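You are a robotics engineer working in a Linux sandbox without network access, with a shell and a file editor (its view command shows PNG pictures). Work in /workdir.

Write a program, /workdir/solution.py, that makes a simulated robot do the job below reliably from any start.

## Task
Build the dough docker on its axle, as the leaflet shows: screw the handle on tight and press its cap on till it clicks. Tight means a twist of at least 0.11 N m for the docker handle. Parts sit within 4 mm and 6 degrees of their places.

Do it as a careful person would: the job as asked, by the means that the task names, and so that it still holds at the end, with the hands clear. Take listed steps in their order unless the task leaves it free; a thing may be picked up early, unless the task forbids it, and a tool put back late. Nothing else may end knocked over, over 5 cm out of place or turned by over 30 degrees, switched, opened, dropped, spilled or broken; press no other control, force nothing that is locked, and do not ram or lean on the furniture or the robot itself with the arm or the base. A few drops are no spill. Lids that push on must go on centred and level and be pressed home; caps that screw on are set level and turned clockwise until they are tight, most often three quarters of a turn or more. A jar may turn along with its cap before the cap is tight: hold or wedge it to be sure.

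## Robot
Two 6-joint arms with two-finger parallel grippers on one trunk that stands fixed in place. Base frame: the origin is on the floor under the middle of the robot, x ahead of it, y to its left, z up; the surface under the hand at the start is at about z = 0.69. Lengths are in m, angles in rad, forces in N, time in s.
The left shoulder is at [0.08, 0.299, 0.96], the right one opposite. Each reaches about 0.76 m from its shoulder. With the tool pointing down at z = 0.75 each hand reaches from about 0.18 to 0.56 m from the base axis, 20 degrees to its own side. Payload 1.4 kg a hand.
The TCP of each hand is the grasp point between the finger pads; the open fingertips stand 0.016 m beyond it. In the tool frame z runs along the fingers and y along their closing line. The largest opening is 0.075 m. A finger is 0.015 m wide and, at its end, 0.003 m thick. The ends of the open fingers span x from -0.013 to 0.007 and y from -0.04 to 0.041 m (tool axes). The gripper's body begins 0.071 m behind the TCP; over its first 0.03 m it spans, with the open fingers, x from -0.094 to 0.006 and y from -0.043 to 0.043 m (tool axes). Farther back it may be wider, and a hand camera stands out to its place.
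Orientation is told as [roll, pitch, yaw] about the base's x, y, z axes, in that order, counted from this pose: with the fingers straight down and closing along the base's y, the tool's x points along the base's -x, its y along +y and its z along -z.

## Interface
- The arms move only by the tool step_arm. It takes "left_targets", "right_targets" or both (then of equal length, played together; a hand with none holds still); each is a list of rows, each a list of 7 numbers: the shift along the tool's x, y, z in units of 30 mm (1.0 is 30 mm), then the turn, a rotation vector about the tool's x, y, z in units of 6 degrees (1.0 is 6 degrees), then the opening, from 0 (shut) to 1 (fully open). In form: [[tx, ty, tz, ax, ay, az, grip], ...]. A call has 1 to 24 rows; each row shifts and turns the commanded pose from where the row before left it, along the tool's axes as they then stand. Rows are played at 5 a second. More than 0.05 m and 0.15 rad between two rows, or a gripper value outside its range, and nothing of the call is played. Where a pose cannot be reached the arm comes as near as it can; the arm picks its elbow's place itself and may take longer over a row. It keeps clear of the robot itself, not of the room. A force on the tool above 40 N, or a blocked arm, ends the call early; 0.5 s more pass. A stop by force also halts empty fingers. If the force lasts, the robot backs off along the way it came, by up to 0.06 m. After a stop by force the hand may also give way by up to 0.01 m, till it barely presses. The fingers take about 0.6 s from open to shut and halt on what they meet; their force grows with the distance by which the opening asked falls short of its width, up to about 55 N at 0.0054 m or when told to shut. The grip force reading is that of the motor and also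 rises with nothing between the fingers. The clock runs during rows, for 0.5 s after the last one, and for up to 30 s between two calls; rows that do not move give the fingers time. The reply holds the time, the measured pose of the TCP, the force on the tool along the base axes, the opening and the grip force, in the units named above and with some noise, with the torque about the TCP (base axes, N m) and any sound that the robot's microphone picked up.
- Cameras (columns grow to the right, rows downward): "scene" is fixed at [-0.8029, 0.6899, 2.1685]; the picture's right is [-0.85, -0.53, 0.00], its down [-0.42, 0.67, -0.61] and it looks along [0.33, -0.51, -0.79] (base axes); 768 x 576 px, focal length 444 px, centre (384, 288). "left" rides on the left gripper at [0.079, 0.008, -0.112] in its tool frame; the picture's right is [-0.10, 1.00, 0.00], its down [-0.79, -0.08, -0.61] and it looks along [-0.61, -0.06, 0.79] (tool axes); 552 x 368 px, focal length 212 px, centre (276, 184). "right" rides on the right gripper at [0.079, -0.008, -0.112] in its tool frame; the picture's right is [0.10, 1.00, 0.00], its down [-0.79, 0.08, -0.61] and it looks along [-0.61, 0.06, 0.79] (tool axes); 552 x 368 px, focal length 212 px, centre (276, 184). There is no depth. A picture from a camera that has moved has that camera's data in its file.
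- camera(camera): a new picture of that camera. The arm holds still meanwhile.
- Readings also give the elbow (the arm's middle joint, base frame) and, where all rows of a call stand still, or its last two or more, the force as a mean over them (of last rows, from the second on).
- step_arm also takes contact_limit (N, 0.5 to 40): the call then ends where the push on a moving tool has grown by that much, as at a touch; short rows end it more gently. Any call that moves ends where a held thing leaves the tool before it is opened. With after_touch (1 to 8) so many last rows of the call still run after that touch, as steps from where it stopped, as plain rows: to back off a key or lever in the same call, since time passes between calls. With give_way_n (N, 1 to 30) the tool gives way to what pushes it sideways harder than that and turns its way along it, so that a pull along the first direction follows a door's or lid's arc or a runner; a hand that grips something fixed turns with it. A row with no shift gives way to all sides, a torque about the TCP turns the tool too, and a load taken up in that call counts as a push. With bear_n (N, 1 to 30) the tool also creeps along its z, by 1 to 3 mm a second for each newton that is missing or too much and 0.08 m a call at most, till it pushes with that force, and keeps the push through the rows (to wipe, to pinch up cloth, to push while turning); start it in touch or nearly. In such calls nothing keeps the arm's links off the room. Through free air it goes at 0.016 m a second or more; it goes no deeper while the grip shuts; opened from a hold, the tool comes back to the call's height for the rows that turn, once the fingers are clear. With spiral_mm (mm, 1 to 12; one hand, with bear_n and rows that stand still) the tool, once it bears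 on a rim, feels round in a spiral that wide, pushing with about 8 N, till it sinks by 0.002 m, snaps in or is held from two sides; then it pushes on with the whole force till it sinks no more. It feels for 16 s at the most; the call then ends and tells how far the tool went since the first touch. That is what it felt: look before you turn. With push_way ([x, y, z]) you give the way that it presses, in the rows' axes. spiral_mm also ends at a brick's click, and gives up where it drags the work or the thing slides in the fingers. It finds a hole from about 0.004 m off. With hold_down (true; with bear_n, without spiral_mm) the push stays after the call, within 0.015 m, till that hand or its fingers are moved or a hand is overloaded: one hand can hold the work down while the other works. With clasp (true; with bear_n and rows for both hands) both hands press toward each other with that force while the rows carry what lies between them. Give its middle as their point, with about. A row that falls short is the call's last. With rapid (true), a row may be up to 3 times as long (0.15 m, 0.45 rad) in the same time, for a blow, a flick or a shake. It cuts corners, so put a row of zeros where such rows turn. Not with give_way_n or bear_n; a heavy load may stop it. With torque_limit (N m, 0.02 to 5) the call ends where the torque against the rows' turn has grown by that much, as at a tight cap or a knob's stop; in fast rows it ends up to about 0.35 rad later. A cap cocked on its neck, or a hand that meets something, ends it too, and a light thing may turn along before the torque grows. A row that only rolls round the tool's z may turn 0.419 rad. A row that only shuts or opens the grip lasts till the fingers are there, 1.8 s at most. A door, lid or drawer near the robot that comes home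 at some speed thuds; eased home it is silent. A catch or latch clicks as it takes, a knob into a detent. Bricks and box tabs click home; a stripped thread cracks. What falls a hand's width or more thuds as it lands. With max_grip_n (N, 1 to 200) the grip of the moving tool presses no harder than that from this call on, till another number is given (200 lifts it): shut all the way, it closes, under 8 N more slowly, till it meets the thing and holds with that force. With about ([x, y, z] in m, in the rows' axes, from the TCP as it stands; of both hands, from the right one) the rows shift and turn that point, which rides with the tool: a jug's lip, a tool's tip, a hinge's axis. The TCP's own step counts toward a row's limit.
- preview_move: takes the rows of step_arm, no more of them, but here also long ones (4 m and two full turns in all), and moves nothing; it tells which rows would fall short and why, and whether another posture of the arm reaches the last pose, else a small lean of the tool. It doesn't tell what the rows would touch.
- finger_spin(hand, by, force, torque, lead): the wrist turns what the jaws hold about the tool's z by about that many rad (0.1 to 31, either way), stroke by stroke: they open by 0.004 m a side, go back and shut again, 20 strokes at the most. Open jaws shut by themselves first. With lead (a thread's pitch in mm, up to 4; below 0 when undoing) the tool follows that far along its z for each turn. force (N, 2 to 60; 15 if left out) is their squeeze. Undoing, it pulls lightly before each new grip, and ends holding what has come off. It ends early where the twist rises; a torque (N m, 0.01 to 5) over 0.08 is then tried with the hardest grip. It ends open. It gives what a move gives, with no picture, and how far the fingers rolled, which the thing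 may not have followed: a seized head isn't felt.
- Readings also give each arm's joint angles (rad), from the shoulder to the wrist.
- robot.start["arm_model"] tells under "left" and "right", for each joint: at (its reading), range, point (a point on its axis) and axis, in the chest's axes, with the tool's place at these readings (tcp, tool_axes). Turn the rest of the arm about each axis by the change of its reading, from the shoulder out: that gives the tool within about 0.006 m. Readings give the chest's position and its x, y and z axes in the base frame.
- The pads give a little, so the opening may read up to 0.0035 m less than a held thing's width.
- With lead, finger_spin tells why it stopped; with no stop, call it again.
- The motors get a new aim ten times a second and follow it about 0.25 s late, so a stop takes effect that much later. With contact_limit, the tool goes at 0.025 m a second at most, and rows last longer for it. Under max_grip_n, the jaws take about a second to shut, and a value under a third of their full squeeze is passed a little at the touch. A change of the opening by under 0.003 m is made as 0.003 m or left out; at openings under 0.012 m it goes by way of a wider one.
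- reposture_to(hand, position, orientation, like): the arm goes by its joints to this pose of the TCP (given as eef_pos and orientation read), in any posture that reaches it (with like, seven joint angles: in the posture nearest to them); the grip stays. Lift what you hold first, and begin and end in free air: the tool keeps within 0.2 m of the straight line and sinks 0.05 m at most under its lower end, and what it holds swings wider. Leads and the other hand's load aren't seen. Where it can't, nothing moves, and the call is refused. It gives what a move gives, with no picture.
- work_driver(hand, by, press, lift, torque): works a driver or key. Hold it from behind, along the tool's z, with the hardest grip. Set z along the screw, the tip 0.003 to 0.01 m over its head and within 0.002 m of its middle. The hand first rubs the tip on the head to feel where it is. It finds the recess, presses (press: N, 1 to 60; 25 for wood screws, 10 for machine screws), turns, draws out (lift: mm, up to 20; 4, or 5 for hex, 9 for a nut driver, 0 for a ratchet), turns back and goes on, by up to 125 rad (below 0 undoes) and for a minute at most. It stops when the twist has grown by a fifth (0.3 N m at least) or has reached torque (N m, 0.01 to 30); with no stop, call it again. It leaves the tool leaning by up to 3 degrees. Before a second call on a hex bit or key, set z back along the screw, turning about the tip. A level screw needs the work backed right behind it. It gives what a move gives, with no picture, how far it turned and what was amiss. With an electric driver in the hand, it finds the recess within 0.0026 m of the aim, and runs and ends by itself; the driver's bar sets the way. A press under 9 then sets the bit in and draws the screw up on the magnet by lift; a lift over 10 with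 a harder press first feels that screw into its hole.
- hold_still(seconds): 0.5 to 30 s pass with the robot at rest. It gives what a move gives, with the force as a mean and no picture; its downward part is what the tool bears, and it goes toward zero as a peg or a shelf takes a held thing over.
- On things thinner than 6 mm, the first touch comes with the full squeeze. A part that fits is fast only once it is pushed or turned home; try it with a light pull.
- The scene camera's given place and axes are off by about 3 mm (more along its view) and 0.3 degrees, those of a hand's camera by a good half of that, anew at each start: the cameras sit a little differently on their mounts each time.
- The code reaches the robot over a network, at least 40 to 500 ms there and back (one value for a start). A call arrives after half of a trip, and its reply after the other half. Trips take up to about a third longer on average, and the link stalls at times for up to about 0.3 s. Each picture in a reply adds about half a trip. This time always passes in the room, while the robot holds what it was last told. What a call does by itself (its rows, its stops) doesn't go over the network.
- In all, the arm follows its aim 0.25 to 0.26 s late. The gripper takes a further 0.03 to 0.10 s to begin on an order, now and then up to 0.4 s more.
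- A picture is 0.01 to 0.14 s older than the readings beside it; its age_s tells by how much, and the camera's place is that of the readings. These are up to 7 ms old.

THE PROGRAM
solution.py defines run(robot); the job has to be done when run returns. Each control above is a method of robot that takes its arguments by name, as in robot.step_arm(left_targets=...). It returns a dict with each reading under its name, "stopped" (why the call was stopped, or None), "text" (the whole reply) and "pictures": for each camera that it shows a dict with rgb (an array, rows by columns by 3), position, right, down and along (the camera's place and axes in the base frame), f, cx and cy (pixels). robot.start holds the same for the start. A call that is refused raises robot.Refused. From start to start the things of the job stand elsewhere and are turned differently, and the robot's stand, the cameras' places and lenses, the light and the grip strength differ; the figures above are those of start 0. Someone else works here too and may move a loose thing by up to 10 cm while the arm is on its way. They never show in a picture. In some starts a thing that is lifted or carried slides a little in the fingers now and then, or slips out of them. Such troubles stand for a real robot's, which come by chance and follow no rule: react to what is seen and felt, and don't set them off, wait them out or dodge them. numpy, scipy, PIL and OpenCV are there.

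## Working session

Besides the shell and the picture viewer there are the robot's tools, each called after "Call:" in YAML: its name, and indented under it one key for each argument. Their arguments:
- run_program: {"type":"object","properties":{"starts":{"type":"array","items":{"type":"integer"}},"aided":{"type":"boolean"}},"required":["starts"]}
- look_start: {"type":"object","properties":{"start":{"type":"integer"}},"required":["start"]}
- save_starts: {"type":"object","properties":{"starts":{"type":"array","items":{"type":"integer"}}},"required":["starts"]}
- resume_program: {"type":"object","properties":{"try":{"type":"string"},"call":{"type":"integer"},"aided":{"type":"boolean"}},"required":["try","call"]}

Start 0 reads:
clock: 0.0
left_eef_pos: [0.347, 0.2875, 0.9682]
left_orientation: [0.002, -0.005, -0.023]
left_contact_force: [-0.3, -0.4, -0.1]
left_ft_torque: [0.0, -0.01, 0.0]
left_width: 0.075
left_grip_force: 0.0
left_joint angles: [0.04, 0.222, 0.0, 1.625, 1.29, 1.573, 0.017]
left_elbow: [0.1381, 0.297, 1.2182]
right_eef_pos: [0.2689, -0.0539, 0.991]
right_orientation: [-0.007, -0.011, 0.012]
right_contact_force: [-0.8, -0.1, 0.2]
right_ft_torque: [-0.03, 0.0, -0.02]
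right_width: 0.075
right_grip_force: 0.1
right_joint angles: [0.778, 0.312, 0.0, 1.417, 1.41, 1.583, 0.766]
right_elbow: [0.132, -0.2289, 1.211]
chest position: [-0.0001, 0.0001, 0.96]
chest axes: [[1.0, -0.0004, 0.0], [0.0004, 1.0, 0.0], [0.0, 0.0, 1.0]]
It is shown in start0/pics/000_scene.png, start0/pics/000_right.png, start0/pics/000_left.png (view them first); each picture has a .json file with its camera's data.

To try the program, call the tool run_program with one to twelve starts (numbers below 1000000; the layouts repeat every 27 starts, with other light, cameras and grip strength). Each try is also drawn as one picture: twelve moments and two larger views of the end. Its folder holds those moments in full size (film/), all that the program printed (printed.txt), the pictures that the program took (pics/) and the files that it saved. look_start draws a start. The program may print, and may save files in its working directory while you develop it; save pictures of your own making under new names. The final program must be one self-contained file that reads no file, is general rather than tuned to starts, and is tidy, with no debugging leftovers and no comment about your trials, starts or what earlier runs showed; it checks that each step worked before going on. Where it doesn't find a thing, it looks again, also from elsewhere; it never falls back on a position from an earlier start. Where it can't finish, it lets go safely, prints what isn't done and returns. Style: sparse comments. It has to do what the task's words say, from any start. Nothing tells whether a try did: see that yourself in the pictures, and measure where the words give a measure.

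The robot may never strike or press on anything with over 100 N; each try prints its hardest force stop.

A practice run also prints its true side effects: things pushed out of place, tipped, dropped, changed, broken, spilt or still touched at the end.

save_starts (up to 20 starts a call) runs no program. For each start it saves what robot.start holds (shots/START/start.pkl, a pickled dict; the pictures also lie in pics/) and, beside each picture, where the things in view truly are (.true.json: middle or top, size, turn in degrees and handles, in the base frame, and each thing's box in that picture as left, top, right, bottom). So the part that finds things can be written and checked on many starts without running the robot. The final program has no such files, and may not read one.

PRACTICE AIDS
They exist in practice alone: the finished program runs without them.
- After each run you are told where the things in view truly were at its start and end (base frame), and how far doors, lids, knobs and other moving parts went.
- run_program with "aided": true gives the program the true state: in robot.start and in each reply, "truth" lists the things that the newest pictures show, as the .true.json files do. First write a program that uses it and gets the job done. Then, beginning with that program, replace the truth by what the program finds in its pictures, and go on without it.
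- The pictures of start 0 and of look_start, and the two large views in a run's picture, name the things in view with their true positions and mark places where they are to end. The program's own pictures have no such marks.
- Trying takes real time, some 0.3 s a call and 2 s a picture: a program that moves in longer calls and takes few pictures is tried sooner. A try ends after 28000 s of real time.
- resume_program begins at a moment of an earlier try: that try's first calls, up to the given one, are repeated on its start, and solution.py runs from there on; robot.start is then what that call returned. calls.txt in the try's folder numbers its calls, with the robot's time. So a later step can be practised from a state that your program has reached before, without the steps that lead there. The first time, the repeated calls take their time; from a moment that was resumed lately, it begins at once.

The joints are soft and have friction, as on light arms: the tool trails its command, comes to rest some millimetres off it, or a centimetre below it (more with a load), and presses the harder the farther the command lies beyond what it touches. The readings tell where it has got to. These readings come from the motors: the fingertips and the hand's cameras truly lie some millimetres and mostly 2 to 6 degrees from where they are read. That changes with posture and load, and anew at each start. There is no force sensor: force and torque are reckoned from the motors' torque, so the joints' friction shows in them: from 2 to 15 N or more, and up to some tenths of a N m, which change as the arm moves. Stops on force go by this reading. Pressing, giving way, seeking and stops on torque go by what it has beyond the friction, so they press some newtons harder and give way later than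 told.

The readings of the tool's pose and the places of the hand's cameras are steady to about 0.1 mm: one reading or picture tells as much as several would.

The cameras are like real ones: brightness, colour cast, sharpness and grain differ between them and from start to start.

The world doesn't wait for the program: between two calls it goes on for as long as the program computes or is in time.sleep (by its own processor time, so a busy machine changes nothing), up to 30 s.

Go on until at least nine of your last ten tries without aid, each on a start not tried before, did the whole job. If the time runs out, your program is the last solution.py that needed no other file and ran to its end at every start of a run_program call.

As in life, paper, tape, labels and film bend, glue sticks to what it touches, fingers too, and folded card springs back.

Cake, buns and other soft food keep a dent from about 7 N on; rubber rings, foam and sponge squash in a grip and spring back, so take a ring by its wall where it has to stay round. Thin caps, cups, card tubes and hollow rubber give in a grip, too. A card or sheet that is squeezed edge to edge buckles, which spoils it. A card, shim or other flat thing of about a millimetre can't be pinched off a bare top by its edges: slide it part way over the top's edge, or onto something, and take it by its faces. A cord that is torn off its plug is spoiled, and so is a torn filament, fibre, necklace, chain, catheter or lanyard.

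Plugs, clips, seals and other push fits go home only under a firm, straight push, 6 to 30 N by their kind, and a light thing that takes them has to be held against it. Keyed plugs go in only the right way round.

```bash
cd /workdir; ls -laR . | head -50; cat start0/pics/*.json; nproc; free -g; python3 -c "import cv2, scipy, numpy; print(cv2.__version__, scipy.__version__, numpy.__version__)"; pip list 2>/dev/null
```

```text
.:
total 16
drwxr-xr-x  4 agent agent 4096 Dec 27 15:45 .
drwxr-xr-x 22 root  root  4096 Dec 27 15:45 ..
drwxr-xr-x  2 agent agent 4096 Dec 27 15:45 pics
drwxr-xr-x  3 agent agent 4096 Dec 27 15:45 start0

./pics:
total 8
drwxr-xr-x 2 agent agent 4096 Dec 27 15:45 .
drwxr-xr-x 4 agent agent 4096 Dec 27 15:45 ..

./start0:
total 12
drwxr-xr-x 3 agent agent 4096 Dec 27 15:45 .
drwxr-xr-x 4 agent agent 4096 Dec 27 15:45 ..
drwxr-xr-x 2 agent agent 4096 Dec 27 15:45 pics

./start0/pics:
total 1376
drwxr-xr-x 2 agent agent   4096 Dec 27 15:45 .
drwxr-xr-x 3 agent agent   4096 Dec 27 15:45 ..
-rw-r--r-- 1 agent agent    195 Jan  1  1970 000_left.json
-rw-r--r-- 1 agent agent 333169 Jan  1  1970 000_left.png
-rw-r--r-- 1 agent agent    199 Jan  1  1970 000_right.json
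-rw-r--r-- 1 agent agent 291454 Jan  1  1970 000_right.png
-rw-r--r-- 1 agent agent    200 Jan  1  1970 000_scene.json
-rw-r--r-- 1 agent agent 754652 Jan  1  1970 000_scene.png
{"position": [0.2668, 0.2972, 1.08], "right": [0.1214, 0.9926, 0.0009], "down": [0.782, -0.0962, 0.6158], "along": [0.6113, -0.0741, -0.788], "f": 212.1, "cx": 276.0, "cy": 184.0, "age_s": 0.044}{"position": [0.1892, -0.0612, 1.1027], "right": [-0.1091, 0.994, -0.0078], "down": [0.7799, 0.0905, 0.6193], "along": [0.6163, 0.0615, -0.7851], "f": 212.1, "cx": 276.0, "cy": 184.0, "age_s": 0.051}{"position": [-0.8029, 0.6899, 2.1685], "right": [-0.8453, -0.5343, 0.0], "down": [-0.4237, 0.6704, -0.6092], "along": [0.3254, -0.5149, -0.7931], "f": 443.5, "cx": 384.0, "cy": 288.0, "age_s": 0.034}2
               total        used        free      shared  buff/cache   available
Mem:               3           0           3           0           0           3
Swap:              0           0           0
4.12.0 1.16.1 2.3.5
```

View /workdir/start0/pics/000_scene.png

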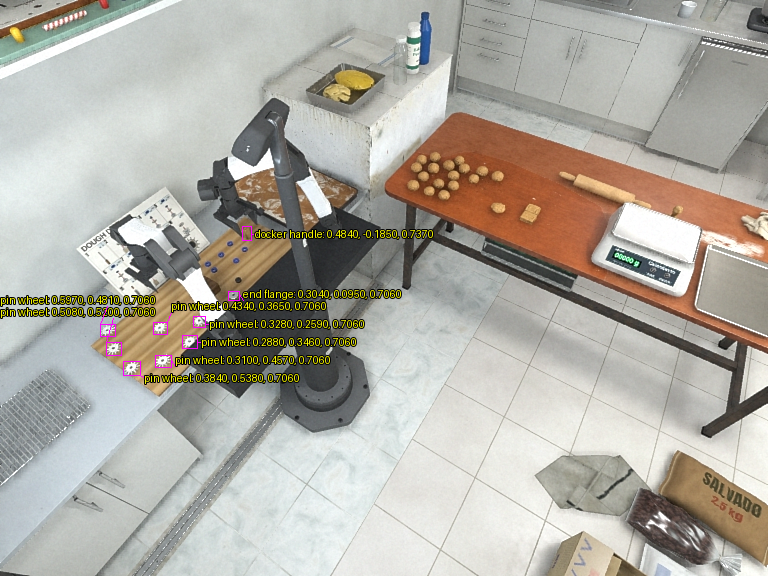

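View /workdir/start0/pics/000_right.png

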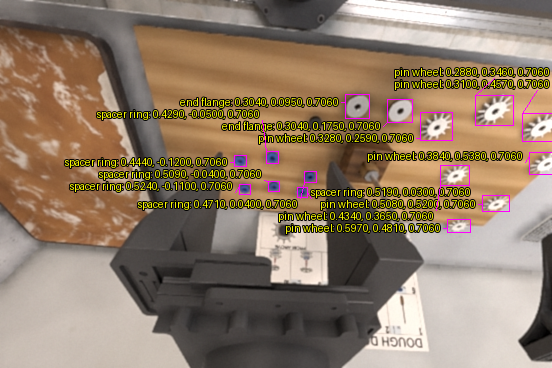

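View /workdir/start0/pics/000_left.png

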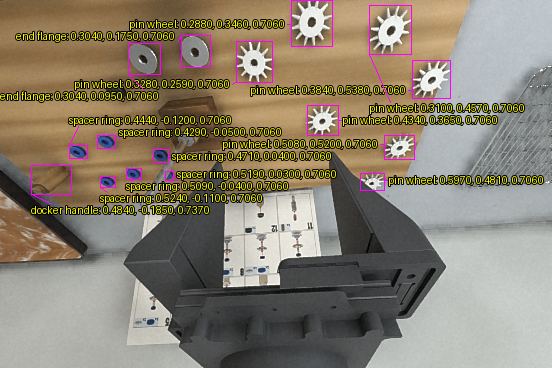

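Call:
save_starts:
  starts: [0,1,2,3,4,5,6,7,8,9,10,11,12,13,14,15,16,17,18,19]

```text
shots/0: start.pkl, pics/000_scene.true.json, pics/000_right.true.json, pics/000_left.true.json
shots/1: start.pkl, pics/000_scene.true.json, pics/000_right.true.json, pics/000_left.true.json
shots/2: start.pkl, pics/000_scene.true.json, pics/000_right.true.json, pics/000_left.true.json
shots/3: start.pkl, pics/000_scene.true.json, pics/000_right.true.json, pics/000_left.true.json
shots/4: start.pkl, pics/000_scene.true.json, pics/000_right.true.json, pics/000_left.true.json
shots/5: start.pkl, pics/000_scene.true.json, pics/000_right.true.json, pics/000_left.true.json
shots/6: start.pkl, pics/000_scene.true.json, pics/000_right.true.json, pics/000_left.true.json
shots/7: start.pkl, pics/000_scene.true.json, pics/000_right.true.json, pics/000_left.true.json
shots/8: start.pkl, pics/000_scene.true.json, pics/000_right.true.json, pics/000_left.true.json
shots/9: start.pkl, pics/000_scene.true.json, pics/000_right.true.json, pics/000_left.true.json
shots/10: start.pkl, pics/000_scene.true.json, pics/000_right.true.json, pics/000_left.true.json
shots/11: start.pkl, pics/000_scene.true.json, pics/000_right.true.json, pics/000_left.true.json
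shots/12: start.pkl, pics/000_scene.true.json, pics/000_right.true.json, pics/000_left.true.json
shots/13: start.pkl, pics/000_scene.true.json, pics/000_right.true.json, pics/000_left.true.json
shots/14: start.pkl, pics/000_scene.true.json, pics/000_right.true.json, pics/000_left.true.json
shots/15: start.pkl, pics/000_scene.true.json, pics/000_right.true.json, pics/000_left.true.json
shots/16: start.pkl, pics/000_scene.true.json, pics/000_right.true.json, pics/000_left.true.json
shots/17: start.pkl, pics/000_scene.true.json, pics/000_right.true.json, pics/000_left.true.json
shots/18: start.pkl, pics/000_scene.true.json, pics/000_right.true.json, pics/000_left.true.json
shots/19: start.pkl, pics/000_scene.true.json, pics/000_right.true.json, pics/000_left.true.json
```

Call:
save_starts:
  starts: [20,21,22,23,24,25,26,27,28]

```text
shots/20: start.pkl, pics/000_scene.true.json, pics/000_right.true.json, pics/000_left.true.json
shots/21: start.pkl, pics/000_scene.true.json, pics/000_right.true.json, pics/000_left.true.json
shots/22: start.pkl, pics/000_scene.true.json, pics/000_right.true.json, pics/000_left.true.json
shots/23: start.pkl, pics/000_scene.true.json, pics/000_right.true.json, pics/000_left.true.json
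shots/24: start.pkl, pics/000_scene.true.json, pics/000_right.true.json, pics/000_left.true.json
shots/25: start.pkl, pics/000_scene.true.json, pics/000_right.true.json, pics/000_left.true.json
shots/26: start.pkl, pics/000_scene.true.json, pics/000_right.true.json, pics/000_left.true.json
shots/27: start.pkl, pics/000_scene.true.json, pics/000_right.true.json, pics/000_left.true.json
shots/28: start.pkl, pics/000_scene.true.json, pics/000_right.true.json, pics/000_left.true.json
```

```bash
cd /workdir; ls shots/0 shots/0/pics; cat shots/0/pics/000_left.true.json; echo; python3 -c "
import pickle
s=pickle.load(open('shots/0/start.pkl','rb'))
for k,v in s.items():
    if k=='pictures':
        for c,p in v.items(): print(c,{a:(b if a!='rgb' else b.shape) for a,b in p.items()})
    else: print(k,repr(v))
"
```

```text
shots/0:
pics
start.pkl

shots/0/pics:
000_left.json
000_left.png
000_left.true.json
000_right.json
000_right.png
000_right.true.json
000_scene.json
000_scene.png
000_scene.true.json
{"time_s": 0.0, "things": [{"name": "end flange", "centre": [0.304, 0.175, 0.706], "size": [0.04, 0.038, 0.009], "yaw": -90.0, "tilt": 0, "foot_top_z": [0.702, 0.711], "box": [181, 35, 210, 67]}, {"name": "pin wheel", "centre": [0.328, 0.259, 0.706], "size": [0.056, 0.056, 0.009], "yaw": 154.0, "tilt": 0, "foot_top_z": [0.702, 0.711], "box": [236, 41, 272, 82]}, {"name": "spacer ring", "centre": [0.519, 0.03, 0.706], "size": [0.026, 0.025, 0.008], "yaw": -56.0, "tilt": 0, "foot_top_z": [0.702, 0.71], "box": [165, 171, 173, 180]}, {"name": "pin wheel", "centre": [0.384, 0.538, 0.706], "size": [0.056, 0.056, 0.009], "yaw": -97.0, "tilt": 0, "foot_top_z": [0.702, 0.711], "box": [412, 60, 450, 98]}, {"name": "spacer ring", "centre": [0.509, -0.04, 0.706], "size": [0.026, 0.025, 0.008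], "yaw": -22.0, "tilt": 0, "foot_top_z": [0.702, 0.71], "box": [126, 168, 141, 179]}, {"name": "pin wheel", "centre": [0.508, 0.52, 0.706], "size": [0.056, 0.056, 0.009], "yaw": 39.0, "tilt": 0, "foot_top_z": [0.702, 0.711], "box": [384, 135, 414, 159]}, {"name": "spacer ring", "centre": [0.524, -0.11, 0.706], "size": [0.026, 0.025, 0.008], "yaw": 12.0, "tilt": 0, "foot_top_z": [0.702, 0.71], "box": [100, 176, 115, 187]}, {"name": "pin wheel", "centre": [0.597, 0.481, 0.706], "size": [0.056, 0.056, 0.009], "yaw": 92.0, "tilt": 0, "foot_top_z": [0.702, 0.711], "box": [360, 173, 384, 190]}, {"name": "spacer ring", "centre": [0.471, 0.04, 0.706], "size": [0.026, 0.025, 0.008], "yaw": 120.0, "tilt": 0, "foot_top_z": [0.702, 0.71], "box": [153, 149, 168, 162]}, {"name": "pin wheel", "centre": [0.434, 0.365, 0.706], "size": [0.056, 0.056, 0.009], "yaw": 63.0, "tilt": 0, "foot_top_z": [0.702, 0.711], "box": [307, 105, 338, 135]}, {"name": "spacer ring", "centre": [0.429, -0.05, 0.706], "size": [0.026, 0.025, 0.008], "yaw": 80.0, "tilt": 0, "foot_top_z": [0.702, 0.71], "box": [97, 135, 115, 148]}, {"name": "pin wheel", "centre": [0.31, 0.457, 0.706], "size": [0.056, 0.056, 0.009], "yaw": -11.0, "tilt": 0, "foot_top_z": [0.702, 0.711], "box": [369, 5, 411, 54]}, {"name": "spacer ring", "centre": [0.444, -0.12, 0.706], "size": [0.026, 0.025, 0.008], "yaw": 114.0, "tilt": 0, "foot_top_z": [0.702, 0.71], "box": [69, 145, 87, 158]}, {"name": "pin wheel", "centre": [0.288, 0.346, 0.706], "size": [0.056, 0.056, 0.009], "yaw": -82.0, "tilt": 0, "foot_top_z": [0.702, 0.711], "box": [291, 0, 332, 46]}, {"name": "end flange", "centre": [0.304, 0.095, 0.706], "size": [0.04, 0.038, 0.009], "yaw": 148.0, "tilt": 0, "foot_top_z": [0.702, 0.711], "box": [128, 43, 160, 74]}, {"name": "docker handle",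 "centre": [0.484, -0.185, 0.737], "size": [0.027, 0.027, 0.07], "yaw": -90.0, "tilt": 0, "foot_top_z": [0.702, 0.772], "box": [31, 165, 71, 194]}]}
stopped None
text 'clock: 0.0\nleft_eef_pos: [0.347, 0.2875, 0.9682]\nleft_orientation: [0.002, -0.005, -0.023]\nleft_contact_force: [-0.3, -0.4, -0.1]\nleft_ft_torque: [0.0, -0.01, 0.0]\nleft_width: 0.075\nleft_grip_force: 0.0\nleft_joint angles: [0.04, 0.222, 0.0, 1.625, 1.29, 1.573, 0.017]\nleft_elbow: [0.1381, 0.297, 1.2182]\nright_eef_pos: [0.2689, -0.0539, 0.991]\nright_orientation: [-0.007, -0.011, 0.012]\nright_contact_force: [-0.8, -0.1, 0.2]\nright_ft_torque: [-0.03, 0.0, -0.02]\nright_width: 0.075\nright_grip_force: 0.1\nright_joint angles: [0.778, 0.312, 0.0, 1.417, 1.41, 1.583, 0.766]\nright_elbow: [0.132, -0.2289, 1.211]\nchest position: [-0.0001, 0.0001, 0.96]\nchest axes: [[1.0, -0.0004, 0.0], [0.0004, 1.0, 0.0], [0.0, 0.0, 1.0]]'
clock 0.0
left_eef_pos [0.347, 0.2875, 0.9682]
left_orientation [0.002, -0.005, -0.023]
left_contact_force [-0.3, -0.4, -0.1]
left_ft_torque [0.0, -0.01, 0.0]
left_width 0.075
left_grip_force 0.0
left_joint angles [0.04, 0.222, 0.0, 1.625, 1.29, 1.573, 0.017]
left_elbow [0.1381, 0.297, 1.2182]
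right_eef_pos [0.2689, -0.0539, 0.991]
right_orientation [-0.007, -0.011, 0.012]
right_contact_force [-0.8, -0.1, 0.2]
right_ft_torque [-0.03, 0.0, -0.02]
right_width 0.075
right_grip_force 0.1
right_joint angles [0.778, 0.312, 0.0, 1.417, 1.41, 1.583, 0.766]
right_elbow [0.132, -0.2289, 1.211]
chest position [-0.0001, 0.0001, 0.96]
chest axes [[1.0, -0.0004, 0.0], [0.0004, 1.0, 0.0], [0.0, 0.0, 1.0]]
scene {'position': array([-0.8029,  0.6899,  2.1685]), 'right': array([-0.8453, -0.5343,  0.    ]), 'down': array([-0.4237,  0.6704, -0.6092]), 'along': array([ 0.3254, -0.5149, -0.7931]), 'f': 443.5, 'cx': 384.0, 'cy': 288.0, 'age_s': 0.034, 'rgb': (576, 768, 3)}
right {'position': array([ 0.1892, -0.0612,  1.1027]), 'right': array([-0.1091,  0.994 , -0.0078]), 'down': array([0.7799, 0.0905, 0.6193]), 'along': array([ 0.6163,  0.0615, -0.7851]), 'f': 212.1, 'cx': 276.0, 'cy': 184.0, 'age_s': 0.051, 'rgb': (368, 552, 3)}
left {'position': array([0.2668, 0.2972, 1.08  ]), 'right': array([1.214e-01, 9.926e-01, 9.000e-04]), 'down': array([ 0.782 , -0.0962,  0.6158]), 'along': array([ 0.6113, -0.0741, -0.788 ]), 'f': 212.1, 'cx': 276.0, 'cy': 184.0, 'age_s': 0.044, 'rgb': (368, 552, 3)}
arm_model {'left': {'at': [0.04067, 0.22113, 0.0, 1.62543, 1.2905, 1.57184, 0.0178], 'range': [[-2.58309, 3.01942], [-1.53589, 2.05949], [0.0, 0.0], [0.03491, 3.05433], [-1.53589, 1.53589], [0.03491, 3.10669], [-2.05949, 2.05949]], 'point': [[0.06, 0.3, -0.0409], [0.08, 0.2992, 0.0], [0.08, 0.2992, 0.0], [0.1378, 0.2968, 0.2576], [0.3897, 0.2865, 0.2486], [0.4295, 0.2849, 0.1748], [0.3902, 0.2866, 0.1393]], 'axis': [[0.0, 0.0, -1.0], [0.0407, 0.9992, 0.0], [0.0, 0.0, 0.0], [0.0407, 0.9992, 0.0], [0.0407, 0.9992, 0.0], [0.9992, -0.0407, 0.0045], [-0.0046, -0.0008, 1.0]], 'slides': [False, False,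 False, False, False, False, False], 'tcp': [0.3468, 0.2877, 0.0081], 'tool_axes': [[-0.9997, 0.0229, -0.0045], [0.0229, 0.9997, 0.0009], [0.0046, 0.0008, -1.0]]}, 'right': {'at': [0.77859, 0.31276, 0.0, 1.41651, 1.4097, 1.58232, 0.76585], 'range': [[-2.58309, 3.01942], [-1.53589, 2.05949], [0.0, 0.0], [0.03491, 3.05433], [-1.53589, 1.53589], [0.03491, 3.10669], [-2.05949, 2.05949]], 'point': [[0.06, -0.3, -0.0409], [0.0742, -0.2859, 0.0], [0.0742, -0.2859, 0.0], [0.1321, -0.2289, 0.2512], [0.311, -0.0523, 0.2718], [0.3393, -0.0245, 0.1979], [0.3115, -0.0524, 0.1625]], 'axis': [[0.0, 0.0, 1.0], [-0.7023, 0.7119, 0.0], [0.0, 0.0, 0.0], [-0.7023, 0.7119, 0.0], [-0.7023, 0.7119, 0.0], [-0.7119, -0.7023, -0.0027], [0.01, -0.0063, -0.9999]], 'slides': [False, False, False, False, False, False, False], 'tcp': [0.2689, -0.0538, 0.0311], 'tool_axes': [[-0.9999, -0.0128, -0.0099], [-0.0128, 0.9999, -0.0064], [0.01, -0.0063, -0.9999]]}}
```

```bash
cd /workdir; python3 -c "
import json,glob
for s in range(29):
    d={}
    for c in ['scene','left','right']:
        t=json.load(open(f'shots/{s}/pics/000_{c}.true.json'))
        if s==0 and c=='scene': print(type(t))
        for x in (t if isinstance(t,list) else t.get('things',[])):
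            d[(x['name'],str(x.get('middle',x.get('top'))))]=x
    from collections import Counter
    print(s,Counter(k[0] for k in d))
"
```

```text
<class 'dict'>
0 Counter({'end flange': 1, 'pin wheel': 1, 'spacer ring': 1, 'docker handle': 1})
1 Counter({'end flange': 1, 'pin wheel': 1, 'spacer ring': 1, 'docker handle': 1})
2 Counter({'end flange': 1, 'pin wheel': 1, 'spacer ring': 1, 'docker handle': 1})
3 Counter({'end flange': 1, 'pin wheel': 1, 'spacer ring': 1, 'docker handle': 1})
4 Counter({'end flange': 1, 'pin wheel': 1, 'spacer ring': 1, 'docker handle': 1})
5 Counter({'end flange': 1, 'pin wheel': 1, 'spacer ring': 1, 'docker handle': 1})
6 Counter({'end flange': 1, 'pin wheel': 1, 'spacer ring': 1, 'docker handle': 1})
7 Counter({'end flange': 1, 'pin wheel': 1, 'spacer ring': 1, 'docker handle': 1})
8 Counter({'end flange': 1, 'pin wheel': 1, 'spacer ring': 1, 'docker handle': 1})
9 Counter({'end flange': 1, 'pin wheel': 1, 'spacer ring': 1, 'docker handle': 1})
10 Counter({'end flange': 1, 'pin wheel': 1, 'spacer ring': 1, 'docker handle': 1})
11 Counter({'end flange': 1, 'pin wheel': 1, 'spacer ring': 1, 'docker handle': 1})
12 Counter({'end flange': 1, 'pin wheel': 1, 'spacer ring': 1, 'docker handle': 1})
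13 Counter({'end flange': 1, 'pin wheel': 1, 'spacer ring': 1, 'docker handle': 1})
14 Counter({'end flange': 1, 'pin wheel': 1, 'spacer ring': 1, 'docker handle': 1})
15 Counter({'end flange': 1, 'pin wheel': 1, 'spacer ring': 1, 'docker handle': 1})
16 Counter({'end flange': 1, 'pin wheel': 1, 'spacer ring': 1, 'docker handle': 1})
17 Counter({'end flange': 1, 'pin wheel': 1, 'spacer ring': 1, 'docker handle': 1})
18 Counter({'end flange': 1, 'pin wheel': 1, 'spacer ring': 1, 'docker handle': 1})
19 Counter({'end flange': 1, 'pin wheel': 1, 'spacer ring': 1, 'docker handle': 1})
20 Counter({'end flange': 1, 'pin wheel': 1, 'spacer ring': 1, 'docker handle': 1})
21 Counter({'end flange': 1, 'pin wheel': 1, 'spacer ring': 1, 'docker handle': 1})
22 Counter({'end flange': 1, 'pin wheel': 1, 'spacer ring': 1, 'docker handle': 1})
23 Counter({'end flange': 1, 'pin wheel': 1, 'spacer ring': 1, 'docker handle': 1})
24 Counter({'end flange': 1, 'pin wheel': 1, 'spacer ring': 1, 'docker handle': 1})
25 Counter({'end flange': 1, 'pin wheel': 1, 'spacer ring': 1, 'docker handle': 1})
26 Counter({'end flange': 1, 'pin wheel': 1, 'spacer ring': 1, 'docker handle': 1})
27 Counter({'end flange': 1, 'pin wheel': 1, 'spacer ring': 1, 'docker handle': 1})
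28 Counter({'end flange': 1, 'pin wheel': 1, 'spacer ring': 1, 'docker handle': 1})
```

```bash
cd /workdir; python3 -c "
import json,glob,pickle
from collections import Counter
for s in range(29):
    d={}
    for c in ['scene','left','right']:
        t=json.load(open(f'shots/{s}/pics/000_{c}.true.json'))
        for x in t['things']:
            d[(x['name'],str(x.get('centre',x.get('top'))))]=x
    st=pickle.load(open(f'shots/{s}/start.pkl','rb'))
    print(s,dict(Counter(k[0] for k in d)), st['left_eef_pos'],st['right_eef_pos'], st['pictures']['scene']['position'])
    if s<4:
      for k in sorted(d): print('    ',k,d[k]['size'],d[k]['foot_top_z'],d[k]['yaw'],{a:b for a,b in d[k].items() if a not in ('name','centre','size','yaw','tilt','foot_top_z','box')})
"
python3 -c "
from PIL import Image
for g in range(3):
  W=Image.new('RGB',(552*3,368*4))
  for i in range(6):
    s=g*6+i
    for j,c in enumerate(['right','left']):
        k=i*2+j
        W.paste(Image.open(f'/workdir/shots/{s}/pics/000_{c}.png'),((k%3)*552,(k//3)*368))
  W.save(f'/tmp/m{g}.png')
"
```

```text
0 {'end flange': 2, 'pin wheel': 7, 'spacer ring': 6, 'docker handle': 1} [0.347, 0.2875, 0.9682] [0.2689, -0.0539, 0.991] [-0.8029  0.6899  2.1685]
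     ('docker handle', '[0.484, -0.185, 0.737]') [0.027, 0.027, 0.07] [0.702, 0.772] -90.0 {}
     ('end flange', '[0.304, 0.095, 0.706]') [0.04, 0.038, 0.009] [0.702, 0.711] 148.0 {}
     ('end flange', '[0.304, 0.175, 0.706]') [0.04, 0.038, 0.009] [0.702, 0.711] -90.0 {}
     ('pin wheel', '[0.288, 0.346, 0.706]') [0.056, 0.056, 0.009] [0.702, 0.711] -82.0 {}
     ('pin wheel', '[0.31, 0.457, 0.706]') [0.056, 0.056, 0.009] [0.702, 0.711] -11.0 {}
     ('pin wheel', '[0.328, 0.259, 0.706]') [0.056, 0.056, 0.009] [0.702, 0.711] 154.0 {}
     ('pin wheel', '[0.384, 0.538, 0.706]') [0.056, 0.056, 0.009] [0.702, 0.711] -97.0 {}
     ('pin wheel', '[0.434, 0.365, 0.706]') [0.056, 0.056, 0.009] [0.702, 0.711] 63.0 {}
     ('pin wheel', '[0.508, 0.52, 0.706]') [0.056, 0.056, 0.009] [0.702, 0.711] 39.0 {}
     ('pin wheel', '[0.597, 0.481, 0.706]') [0.056, 0.056, 0.009] [0.702, 0.711] 92.0 {}
     ('spacer ring', '[0.429, -0.05, 0.706]') [0.026, 0.025, 0.008] [0.702, 0.71] 80.0 {}
     ('spacer ring', '[0.444, -0.12, 0.706]') [0.026, 0.025, 0.008] [0.702, 0.71] 114.0 {}
     ('spacer ring', '[0.471, 0.04, 0.706]') [0.026, 0.025, 0.008] [0.702, 0.71] 120.0 {}
     ('spacer ring', '[0.509, -0.04, 0.706]') [0.026, 0.025, 0.008] [0.702, 0.71] -22.0 {}
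     ('spacer ring', '[0.519, 0.03, 0.706]') [0.026, 0.025, 0.008] [0.702, 0.71] -56.0 {}
     ('spacer ring', '[0.524, -0.11, 0.706]') [0.026, 0.025, 0.008] [0.702, 0.71] 12.0 {}
1 {'end flange': 2, 'pin wheel': 7, 'spacer ring': 6, 'docker handle': 1} [0.3117, 0.1152, 0.9692] [0.3691, -0.2043, 0.9685] [-1.1838  0.7394  2.2873]
     ('docker handle', '[0.534, -0.285, 0.737]') [0.027, 0.027, 0.07] [0.702, 0.772] -90.0 {}
     ('end flange', '[0.354, -0.005, 0.706]') [0.04, 0.038, 0.009] [0.702, 0.711] 148.0 {}
     ('end flange', '[0.354, 0.075, 0.706]') [0.04, 0.038, 0.009] [0.702, 0.711] -90.0 {}
     ('pin wheel', '[0.386, 0.266, 0.706]') [0.056, 0.056, 0.009] [0.702, 0.711] -9.0 {}
     ('pin wheel', '[0.421, 0.38, 0.706]') [0.056, 0.056, 0.009] [0.702, 0.711] -168.0 {}
     ('pin wheel', '[0.433, 0.144, 0.706]') [0.056, 0.056, 0.009] [0.702, 0.711] 132.0 {}
     ('pin wheel', '[0.484, 0.265, 0.706]') [0.056, 0.056, 0.009] [0.702, 0.711] 63.0 {}
     ('pin wheel', '[0.586, 0.107, 0.706]') [0.056, 0.056, 0.009] [0.702, 0.711] 91.0 {}
     ('pin wheel', '[0.604, 0.249, 0.706]') [0.056, 0.056, 0.009] [0.702, 0.711] -56.0 {}
     ('pin wheel', '[0.633, 0.392, 0.706]') [0.056, 0.056, 0.009] [0.702, 0.711] 146.0 {}
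     ('spacer ring', '[0.435, -0.097, 0.706]') [0.026, 0.025, 0.008] [0.702, 0.71] -18.0 {}
     ('spacer ring', '[0.479, -0.15, 0.706]') [0.026, 0.025, 0.008] [0.702, 0.71] 80.0 {}
     ('spacer ring', '[0.494, -0.22, 0.706]') [0.026, 0.025, 0.008] [0.702, 0.71] 114.0 {}
     ('spacer ring', '[0.559, -0.14, 0.706]') [0.026, 0.025, 0.008] [0.702, 0.71] -22.0 {}
     ('spacer ring', '[0.569, -0.07, 0.706]') [0.026, 0.025, 0.008] [0.702, 0.71] -56.0 {}
     ('spacer ring', '[0.574, -0.21, 0.706]') [0.026, 0.025, 0.008] [0.702, 0.71] 12.0 {}
2 {'end flange': 2, 'pin wheel': 7, 'spacer ring': 6, 'docker handle': 1} [0.3012, 0.1395, 0.9684] [0.3032, -0.1367, 1.0178] [-0.7734 -1.8897  2.2378]
     ('docker handle', '[0.534, -0.285, 0.737]') [0.027, 0.027, 0.07] [0.702, 0.772] -90.0 {}
     ('end flange', '[0.354, -0.005, 0.706]') [0.04, 0.038, 0.009] [0.702, 0.711] 148.0 {}
     ('end flange', '[0.354, 0.075, 0.706]') [0.04, 0.038, 0.009] [0.702, 0.711] -90.0 {}
     ('pin wheel', '[0.283, 0.163, 0.706]') [0.056, 0.056, 0.009] [0.702, 0.711] -143.0 {}
     ('pin wheel', '[0.376, 0.319, 0.706]') [0.056, 0.056, 0.009] [0.702, 0.711] -63.0 {}
     ('pin wheel', '[0.399, 0.238, 0.706]') [0.056, 0.056, 0.009] [0.702, 0.711] -7.0 {}
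     ('pin wheel', '[0.449, 0.423, 0.706]') [0.056, 0.056, 0.009] [0.702, 0.711] 23.0 {}
     ('pin wheel', '[0.484, 0.265, 0.706]') [0.056, 0.056, 0.009] [0.702, 0.711] 63.0 {}
     ('pin wheel', '[0.552, 0.406, 0.706]') [0.056, 0.056, 0.009] [0.702, 0.711] -74.0 {}
     ('pin wheel', '[0.572, 0.115, 0.706]') [0.056, 0.056, 0.009] [0.702, 0.711] -24.0 {}
     ('spacer ring', '[0.479, -0.15, 0.706]') [0.026, 0.025, 0.008] [0.702, 0.71] 80.0 {}
     ('spacer ring', '[0.494, -0.22, 0.706]') [0.026, 0.025, 0.008] [0.702, 0.71] 114.0 {}
     ('spacer ring', '[0.516, -0.061, 0.706]') [0.026, 0.025, 0.008] [0.702, 0.71] 167.0 {}
     ('spacer ring', '[0.559, -0.14, 0.706]') [0.026, 0.025, 0.008] [0.702, 0.71] -22.0 {}
     ('spacer ring', '[0.569, -0.07, 0.706]') [0.026, 0.025, 0.008] [0.702, 0.71] -56.0 {}
     ('spacer ring', '[0.574, -0.21, 0.706]') [0.026, 0.025, 0.008] [0.702, 0.71] 12.0 {}
3 {'end flange': 2, 'pin wheel': 7, 'spacer ring': 6, 'docker handle': 1} [0.3446, 0.1948, 0.9686] [0.2839, -0.4233, 0.9904] [-0.0949  0.9947  1.9474]
     ('docker handle', '[0.534, -0.185, 0.737]') [0.027, 0.027, 0.07] [0.702, 0.772] -90.0 {}
     ('end flange', '[0.354, 0.095, 0.706]') [0.04, 0.038, 0.009] [0.702, 0.711] 148.0 {}
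     ('end flange', '[0.354, 0.175, 0.706]') [0.04, 0.038, 0.009] [0.702, 0.711] -90.0 {}
     ('pin wheel', '[0.348, 0.414, 0.706]') [0.056, 0.056, 0.009] [0.702, 0.711] 39.0 {}
     ('pin wheel', '[0.383, 0.321, 0.706]') [0.056, 0.056, 0.009] [0.702, 0.711] -69.0 {}
     ('pin wheel', '[0.473, 0.51, 0.706]') [0.056, 0.056, 0.009] [0.702, 0.711] -71.0 {}
     ('pin wheel', '[0.484, 0.365, 0.706]') [0.056, 0.056, 0.009] [0.702, 0.711] 63.0 {}
     ('pin wheel', '[0.501, 0.248, 0.706]') [0.056, 0.056, 0.009] [0.702, 0.711] 39.0 {}
     ('pin wheel', '[0.594, 0.201, 0.706]') [0.056, 0.056, 0.009] [0.702, 0.711] 29.0 {}
     ('pin wheel', '[0.621, 0.337, 0.706]') [0.056, 0.056, 0.009] [0.702, 0.711] -3.0 {}
     ('spacer ring', '[0.479, -0.05, 0.706]') [0.026, 0.025, 0.008] [0.702, 0.71] 80.0 {}
     ('spacer ring', '[0.493, 0.062, 0.706]') [0.026, 0.025, 0.008] [0.702, 0.71] 125.0 {}
     ('spacer ring', '[0.494, -0.12, 0.706]') [0.026, 0.025, 0.008] [0.702, 0.71] 114.0 {}
     ('spacer ring', '[0.559, -0.04, 0.706]') [0.026, 0.025, 0.008] [0.702, 0.71] -22.0 {}
     ('spacer ring', '[0.569, 0.03, 0.706]') [0.026, 0.025, 0.008] [0.702, 0.71] -56.0 {}
     ('spacer ring', '[0.574, -0.11, 0.706]') [0.026, 0.025, 0.008] [0.702, 0.71] 12.0 {}
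4 {'end flange': 2, 'pin wheel': 7, 'spacer ring': 6, 'docker handle': 1} [0.3127, 0.1088, 0.9695] [0.2519, -0.4791, 0.9864] [-1.6285  0.9889  2.2788]
5 {'end flange': 2, 'pin wheel': 7, 'spacer ring': 6, 'docker handle': 1} [0.3275, 0.2225, 0.9691] [0.2896, -0.4146, 0.9649] [-1.2982  0.7733  2.3178]
6 {'end flange': 2, 'pin wheel': 7, 'spacer ring': 6, 'docker handle': 1} [0.3608, 0.2614, 0.9688] [0.3118, -0.1111, 0.9687] [-1.1374  0.7155  1.8409]
7 {'end flange': 2, 'pin wheel': 7, 'spacer ring': 6, 'docker handle': 1} [0.301, 0.1389, 0.9687] [0.2504, -0.4758, 0.9876] [-1.3499 -1.8171  1.9069]
8 {'end flange': 2, 'pin wheel': 7, 'spacer ring': 6, 'docker handle': 1} [0.3266, 0.2238, 0.9684] [0.2651, -0.054, 0.9687] [-1.7242  1.0899  2.3265]
9 {'end flange': 2, 'pin wheel': 7, 'spacer ring': 6, 'docker handle': 1} [0.3139, 0.2409, 0.9978] [0.2894, -0.4153, 0.9659] [-0.2815  1.054   1.9126]
10 {'end flange': 2, 'pin wheel': 7, 'spacer ring': 6, 'docker handle': 1} [0.311, 0.1156, 0.9692] [0.2482, -0.4797, 0.9666] [-0.2015  0.6024  2.192 ]
11 {'end flange': 2, 'pin wheel': 7, 'spacer ring': 6, 'docker handle': 1} [0.3284, 0.2204, 0.9955] [0.2916, -0.4112, 0.9653] [-0.9795 -1.767   1.5169]
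12 {'end flange': 2, 'pin wheel': 7, 'spacer ring': 6, 'docker handle': 1} [0.2994, 0.3129, 1.0306] [0.2711, -0.0216, 0.9692] [-0.1324  0.8469  2.1437]
13 {'end flange': 2, 'pin wheel': 7, 'spacer ring': 6, 'docker handle': 1} [0.2833, 0.1775, 1.0261] [0.2529, -0.0952, 1.0117] [-0.718   0.593   2.1793]
14 {'end flange': 2, 'pin wheel': 7, 'spacer ring': 6, 'docker handle': 1} [0.265, 0.4555, 1.01] [0.2587, -0.4663, 1.0157] [-1.0691  1.0214  2.0627]
15 {'end flange': 2, 'pin wheel': 7, 'spacer ring': 6, 'docker handle': 1} [0.255, 0.475, 0.9657] [0.2686, -0.4496, 0.9653] [-1.2026  1.0928  1.9744]
16 {'end flange': 2, 'pin wheel': 7, 'spacer ring': 6, 'docker handle': 1} [0.2481, 0.481, 1.0009] [0.2781, -0.4405, 1.0189] [-0.0487  0.8093  2.1267]
17 {'end flange': 2, 'pin wheel': 7, 'spacer ring': 6, 'docker handle': 1} [0.3417, 0.2025, 0.968] [0.2742, -0.4448, 1.0104] [-0.6854  0.6346  2.1304]
18 {'end flange': 2, 'pin wheel': 7, 'spacer ring': 6, 'docker handle': 1} [0.2841, 0.1783, 1.0249] [0.2658, -0.0623, 1.0122] [-0.3749  0.9882  1.9431]
19 {'end flange': 2, 'pin wheel': 7, 'spacer ring': 6, 'docker handle': 1} [0.3355, 0.2115, 0.9681] [0.2674, -0.0506, 1.0072] [-1.0517  0.7977  1.9603]
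20 {'end flange': 2, 'pin wheel': 7, 'spacer ring': 6, 'docker handle': 1} [0.3152, 0.2426, 1.0295] [0.267, -0.0542, 0.9685] [-0.1404  1.0619  1.9057]
21 {'end flange': 2, 'pin wheel': 7, 'spacer ring': 6, 'docker handle': 1} [0.2709, 0.0412, 0.97] [0.3545, -0.2301, 0.9929] [-0.5089 -1.7205  2.044 ]
22 {'end flange': 2, 'pin wheel': 7, 'spacer ring': 6, 'docker handle': 1} [0.3151, 0.1033, 0.9696] [0.3073, -0.1236, 0.9693] [-0.5627 -2.3096  1.6683]
23 {'end flange': 2, 'pin wheel': 7, 'spacer ring': 6, 'docker handle': 1} [0.2171, 0.4988, 1.0172] [0.2901, -0.4124, 0.9649] [-0.7823  0.5337  2.2774]
24 {'end flange': 2, 'pin wheel': 7, 'spacer ring': 6, 'docker handle': 1} [0.3383, 0.2017, 0.968] [0.2919, -0.413, 0.9651] [-0.0708  1.0198  1.8931]
25 {'end flange': 2, 'pin wheel': 7, 'spacer ring': 6, 'docker handle': 1} [0.3473, 0.186, 0.9699] [0.3181, -0.0933, 0.9686] [-0.1945  1.1782  1.7314]
26 {'end flange': 2, 'pin wheel': 7, 'spacer ring': 6, 'docker handle': 1} [0.3404, 0.2025, 0.9682] [0.286, -0.4302, 0.9915] [-1.2924 -1.6353  2.0693]
27 {'end flange': 2, 'pin wheel': 7, 'spacer ring': 6, 'docker handle': 1} [0.328, 0.2169, 0.9683] [0.2948, -0.4038, 0.9644] [0.0208 1.2129 1.5905]
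28 {'end flange': 2, 'pin wheel': 7, 'spacer ring': 6, 'docker handle': 1} [0.3127, 0.115, 0.9691] [0.2586, -0.4677, 0.9678] [-0.8262  0.5762  2.1363]
```

View /tmp/m0.png

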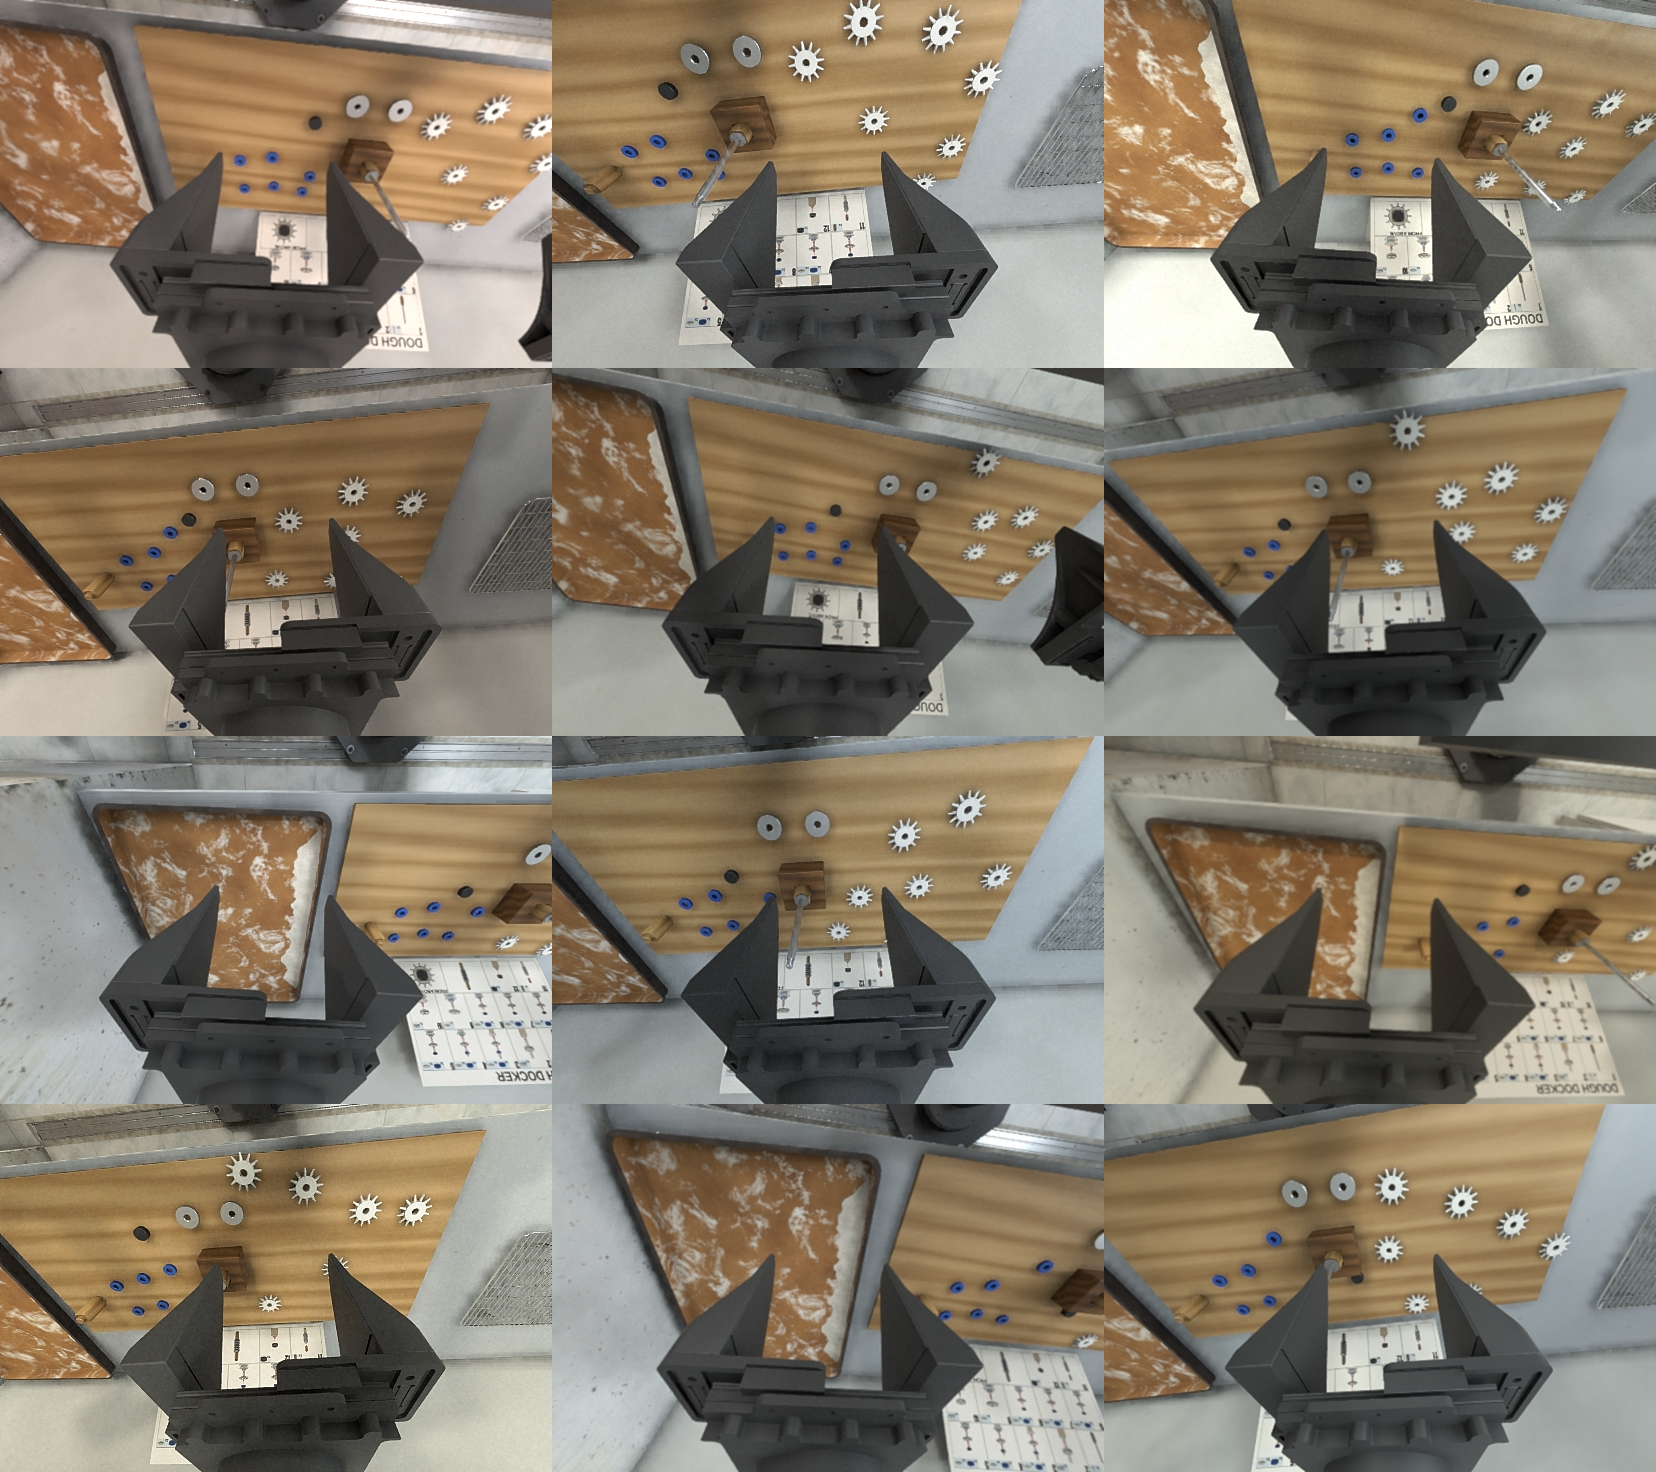

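```bash
cd /workdir; cat > /tmp/lay.py <<'E'
import json,glob,pickle
import numpy as np
from PIL import Image, ImageDraw
W=Image.new('RGB',(6*300,5*230),'white'); D=ImageDraw.Draw(W)
for s in range(29):
    d={}
    for c in ['scene','left','right']:
        t=json.load(open(f'shots/{s}/pics/000_{c}.true.json'))
        for x in t['things']:
            d[(x['name'],str(x.get('centre',x.get('top'))))]=x
    ox,oy=(s%6)*300,(s//6)*230
    D.rectangle([ox,oy,ox+299,oy+229],outline='gray'); D.text((ox+3,oy+3),str(s),fill='black')
    def P(x,y): return ox+(0.6-y)*280, oy+(0.75-x)*280
    for (n,_),x in d.items():
        u,v=P(*x['centre'][:2]); r=x['size'][0]/2*280
        D.ellipse([u-r,v-r,u+r,v+r],fill={'end flange':'gray','pin wheel':'green','spacer ring':'blue','docker handle':'orange'}[n])
    for y in (.3,-.3):
        u,v=P(0.06,y); D.ellipse([u-3,v-3,u+3,v+3],fill='red')
    A=np.array([x['centre'] for x in d.values()])
    print(s,[x['centre'] for (n,_),x in d.items() if n in('docker handle','end flange')],A.min(0),A.max(0))
W.save('/tmp/lay.png')
W=Image.new('RGB',(768*2,576*2))
for i,s in enumerate([2,3,7,11]):
    W.paste(Image.open(f'shots/{s}/pics/000_scene.png'),((i%2)*768,(i//2)*576))
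W.save('/tmp/sc.png')
E
python3 /tmp/lay.py
```

```text
0 [[0.304, 0.175, 0.706], [0.304, 0.095, 0.706], [0.484, -0.185, 0.737]] [ 0.288 -0.185  0.706] [0.597 0.538 0.737]
1 [[0.354, 0.075, 0.706], [0.354, -0.005, 0.706], [0.534, -0.285, 0.737]] [ 0.354 -0.285  0.706] [0.633 0.392 0.737]
2 [[0.354, 0.075, 0.706], [0.354, -0.005, 0.706], [0.534, -0.285, 0.737]] [ 0.283 -0.285  0.706] [0.574 0.423 0.737]
3 [[0.354, 0.175, 0.706], [0.354, 0.095, 0.706], [0.534, -0.185, 0.737]] [ 0.348 -0.185  0.706] [0.621 0.51  0.737]
4 [[0.354, 0.025, 0.706], [0.354, -0.055, 0.706], [0.534, -0.335, 0.737]] [ 0.293 -0.335  0.706] [0.644 0.349 0.737]
5 [[0.304, 0.175, 0.706], [0.304, 0.095, 0.706], [0.484, -0.185, 0.737]] [ 0.304 -0.185  0.706] [0.564 0.552 0.737]
6 [[0.404, 0.175, 0.706], [0.404, 0.095, 0.706], [0.584, -0.185, 0.737]] [ 0.404 -0.185  0.706] [0.677 0.536 0.737]
7 [[0.354, 0.075, 0.706], [0.354, -0.005, 0.706], [0.534, -0.285, 0.737]] [ 0.326 -0.285  0.706] [0.574 0.381 0.737]
8 [[0.254, 0.175, 0.706], [0.254, 0.095, 0.706], [0.434, -0.185, 0.737]] [ 0.251 -0.185  0.701] [0.564 0.533 0.737]
9 [[0.304, 0.175, 0.706], [0.304, 0.095, 0.706], [0.484, -0.185, 0.737]] [ 0.295 -0.185  0.706] [0.592 0.533 0.737]
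10 [[0.354, 0.025, 0.706], [0.354, -0.055, 0.706], [0.534, -0.335, 0.737]] [ 0.286 -0.335  0.701] [0.664 0.334 0.737]
11 [[0.304, 0.175, 0.706], [0.304, 0.095, 0.706], [0.484, -0.185, 0.737]] [ 0.304 -0.185  0.706] [0.593 0.515 0.737]
12 [[0.254, 0.225, 0.706], [0.254, 0.145, 0.706], [0.434, -0.135, 0.737]] [ 0.2   -0.135  0.706] [0.523 0.547 0.737]
13 [[0.404, 0.125, 0.706], [0.404, 0.045, 0.706], [0.584, -0.235, 0.737]] [ 0.34  -0.235  0.706] [0.624 0.473 0.737]
14 [[0.354, 0.075, 0.706], [0.354, -0.005, 0.706], [0.534, -0.285, 0.737]] [ 0.354 -0.285  0.706] [0.592 0.375 0.737]
15 [[0.354, 0.125, 0.706], [0.354, 0.045, 0.706], [0.534, -0.235, 0.737]] [ 0.351 -0.235  0.706] [0.636 0.497 0.737]
16 [[0.354, 0.125, 0.706], [0.354, 0.045, 0.706], [0.534, -0.235, 0.737]] [ 0.344 -0.235  0.706] [0.642 0.455 0.737]
17 [[0.354, 0.125, 0.706], [0.354, 0.045, 0.706], [0.534, -0.235, 0.737]] [ 0.299 -0.235  0.706] [0.604 0.404 0.737]
18 [[0.304, 0.175, 0.706], [0.304, 0.095, 0.706], [0.484, -0.185, 0.737]] [ 0.304 -0.185  0.706] [0.592 0.496 0.737]
19 [[0.254, 0.175, 0.706], [0.254, 0.095, 0.706], [0.434, -0.185, 0.737]] [ 0.244 -0.185  0.706] [0.541 0.538 0.737]
20 [[0.304, 0.175, 0.706], [0.304, 0.095, 0.706], [0.484, -0.185, 0.737]] [ 0.236 -0.185  0.706] [0.588 0.54  0.737]
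21 [[0.354, 0.025, 0.706], [0.354, -0.055, 0.706], [0.534, -0.335, 0.737]] [ 0.298 -0.335  0.705] [0.653 0.397 0.737]
22 [[0.354, 0.075, 0.706], [0.354, -0.005, 0.706], [0.534, -0.285, 0.737]] [ 0.329 -0.285  0.706] [0.6   0.354 0.737]
23 [[0.354, 0.175, 0.706], [0.354, 0.095, 0.706], [0.534, -0.185, 0.737]] [ 0.345 -0.185  0.706] [0.594 0.556 0.737]
24 [[0.304, 0.175, 0.706], [0.304, 0.095, 0.706], [0.484, -0.185, 0.737]] [ 0.292 -0.185  0.706] [0.55  0.505 0.737]
25 [[0.304, 0.175, 0.706], [0.304, 0.095, 0.706], [0.484, -0.185, 0.737]] [ 0.298 -0.185  0.706] [0.562 0.545 0.737]
26 [[0.354, 0.175, 0.706], [0.354, 0.095, 0.706], [0.534, -0.185, 0.737]] [ 0.34  -0.185  0.706] [0.632 0.55  0.737]
27 [[0.304, 0.175, 0.706], [0.304, 0.095, 0.706], [0.484, -0.185, 0.737]] [ 0.288 -0.185  0.706] [0.597 0.538 0.737]
28 [[0.354, 0.075, 0.706], [0.354, -0.005, 0.706], [0.534, -0.285, 0.737]] [ 0.354 -0.285  0.706] [0.633 0.392 0.737]
```

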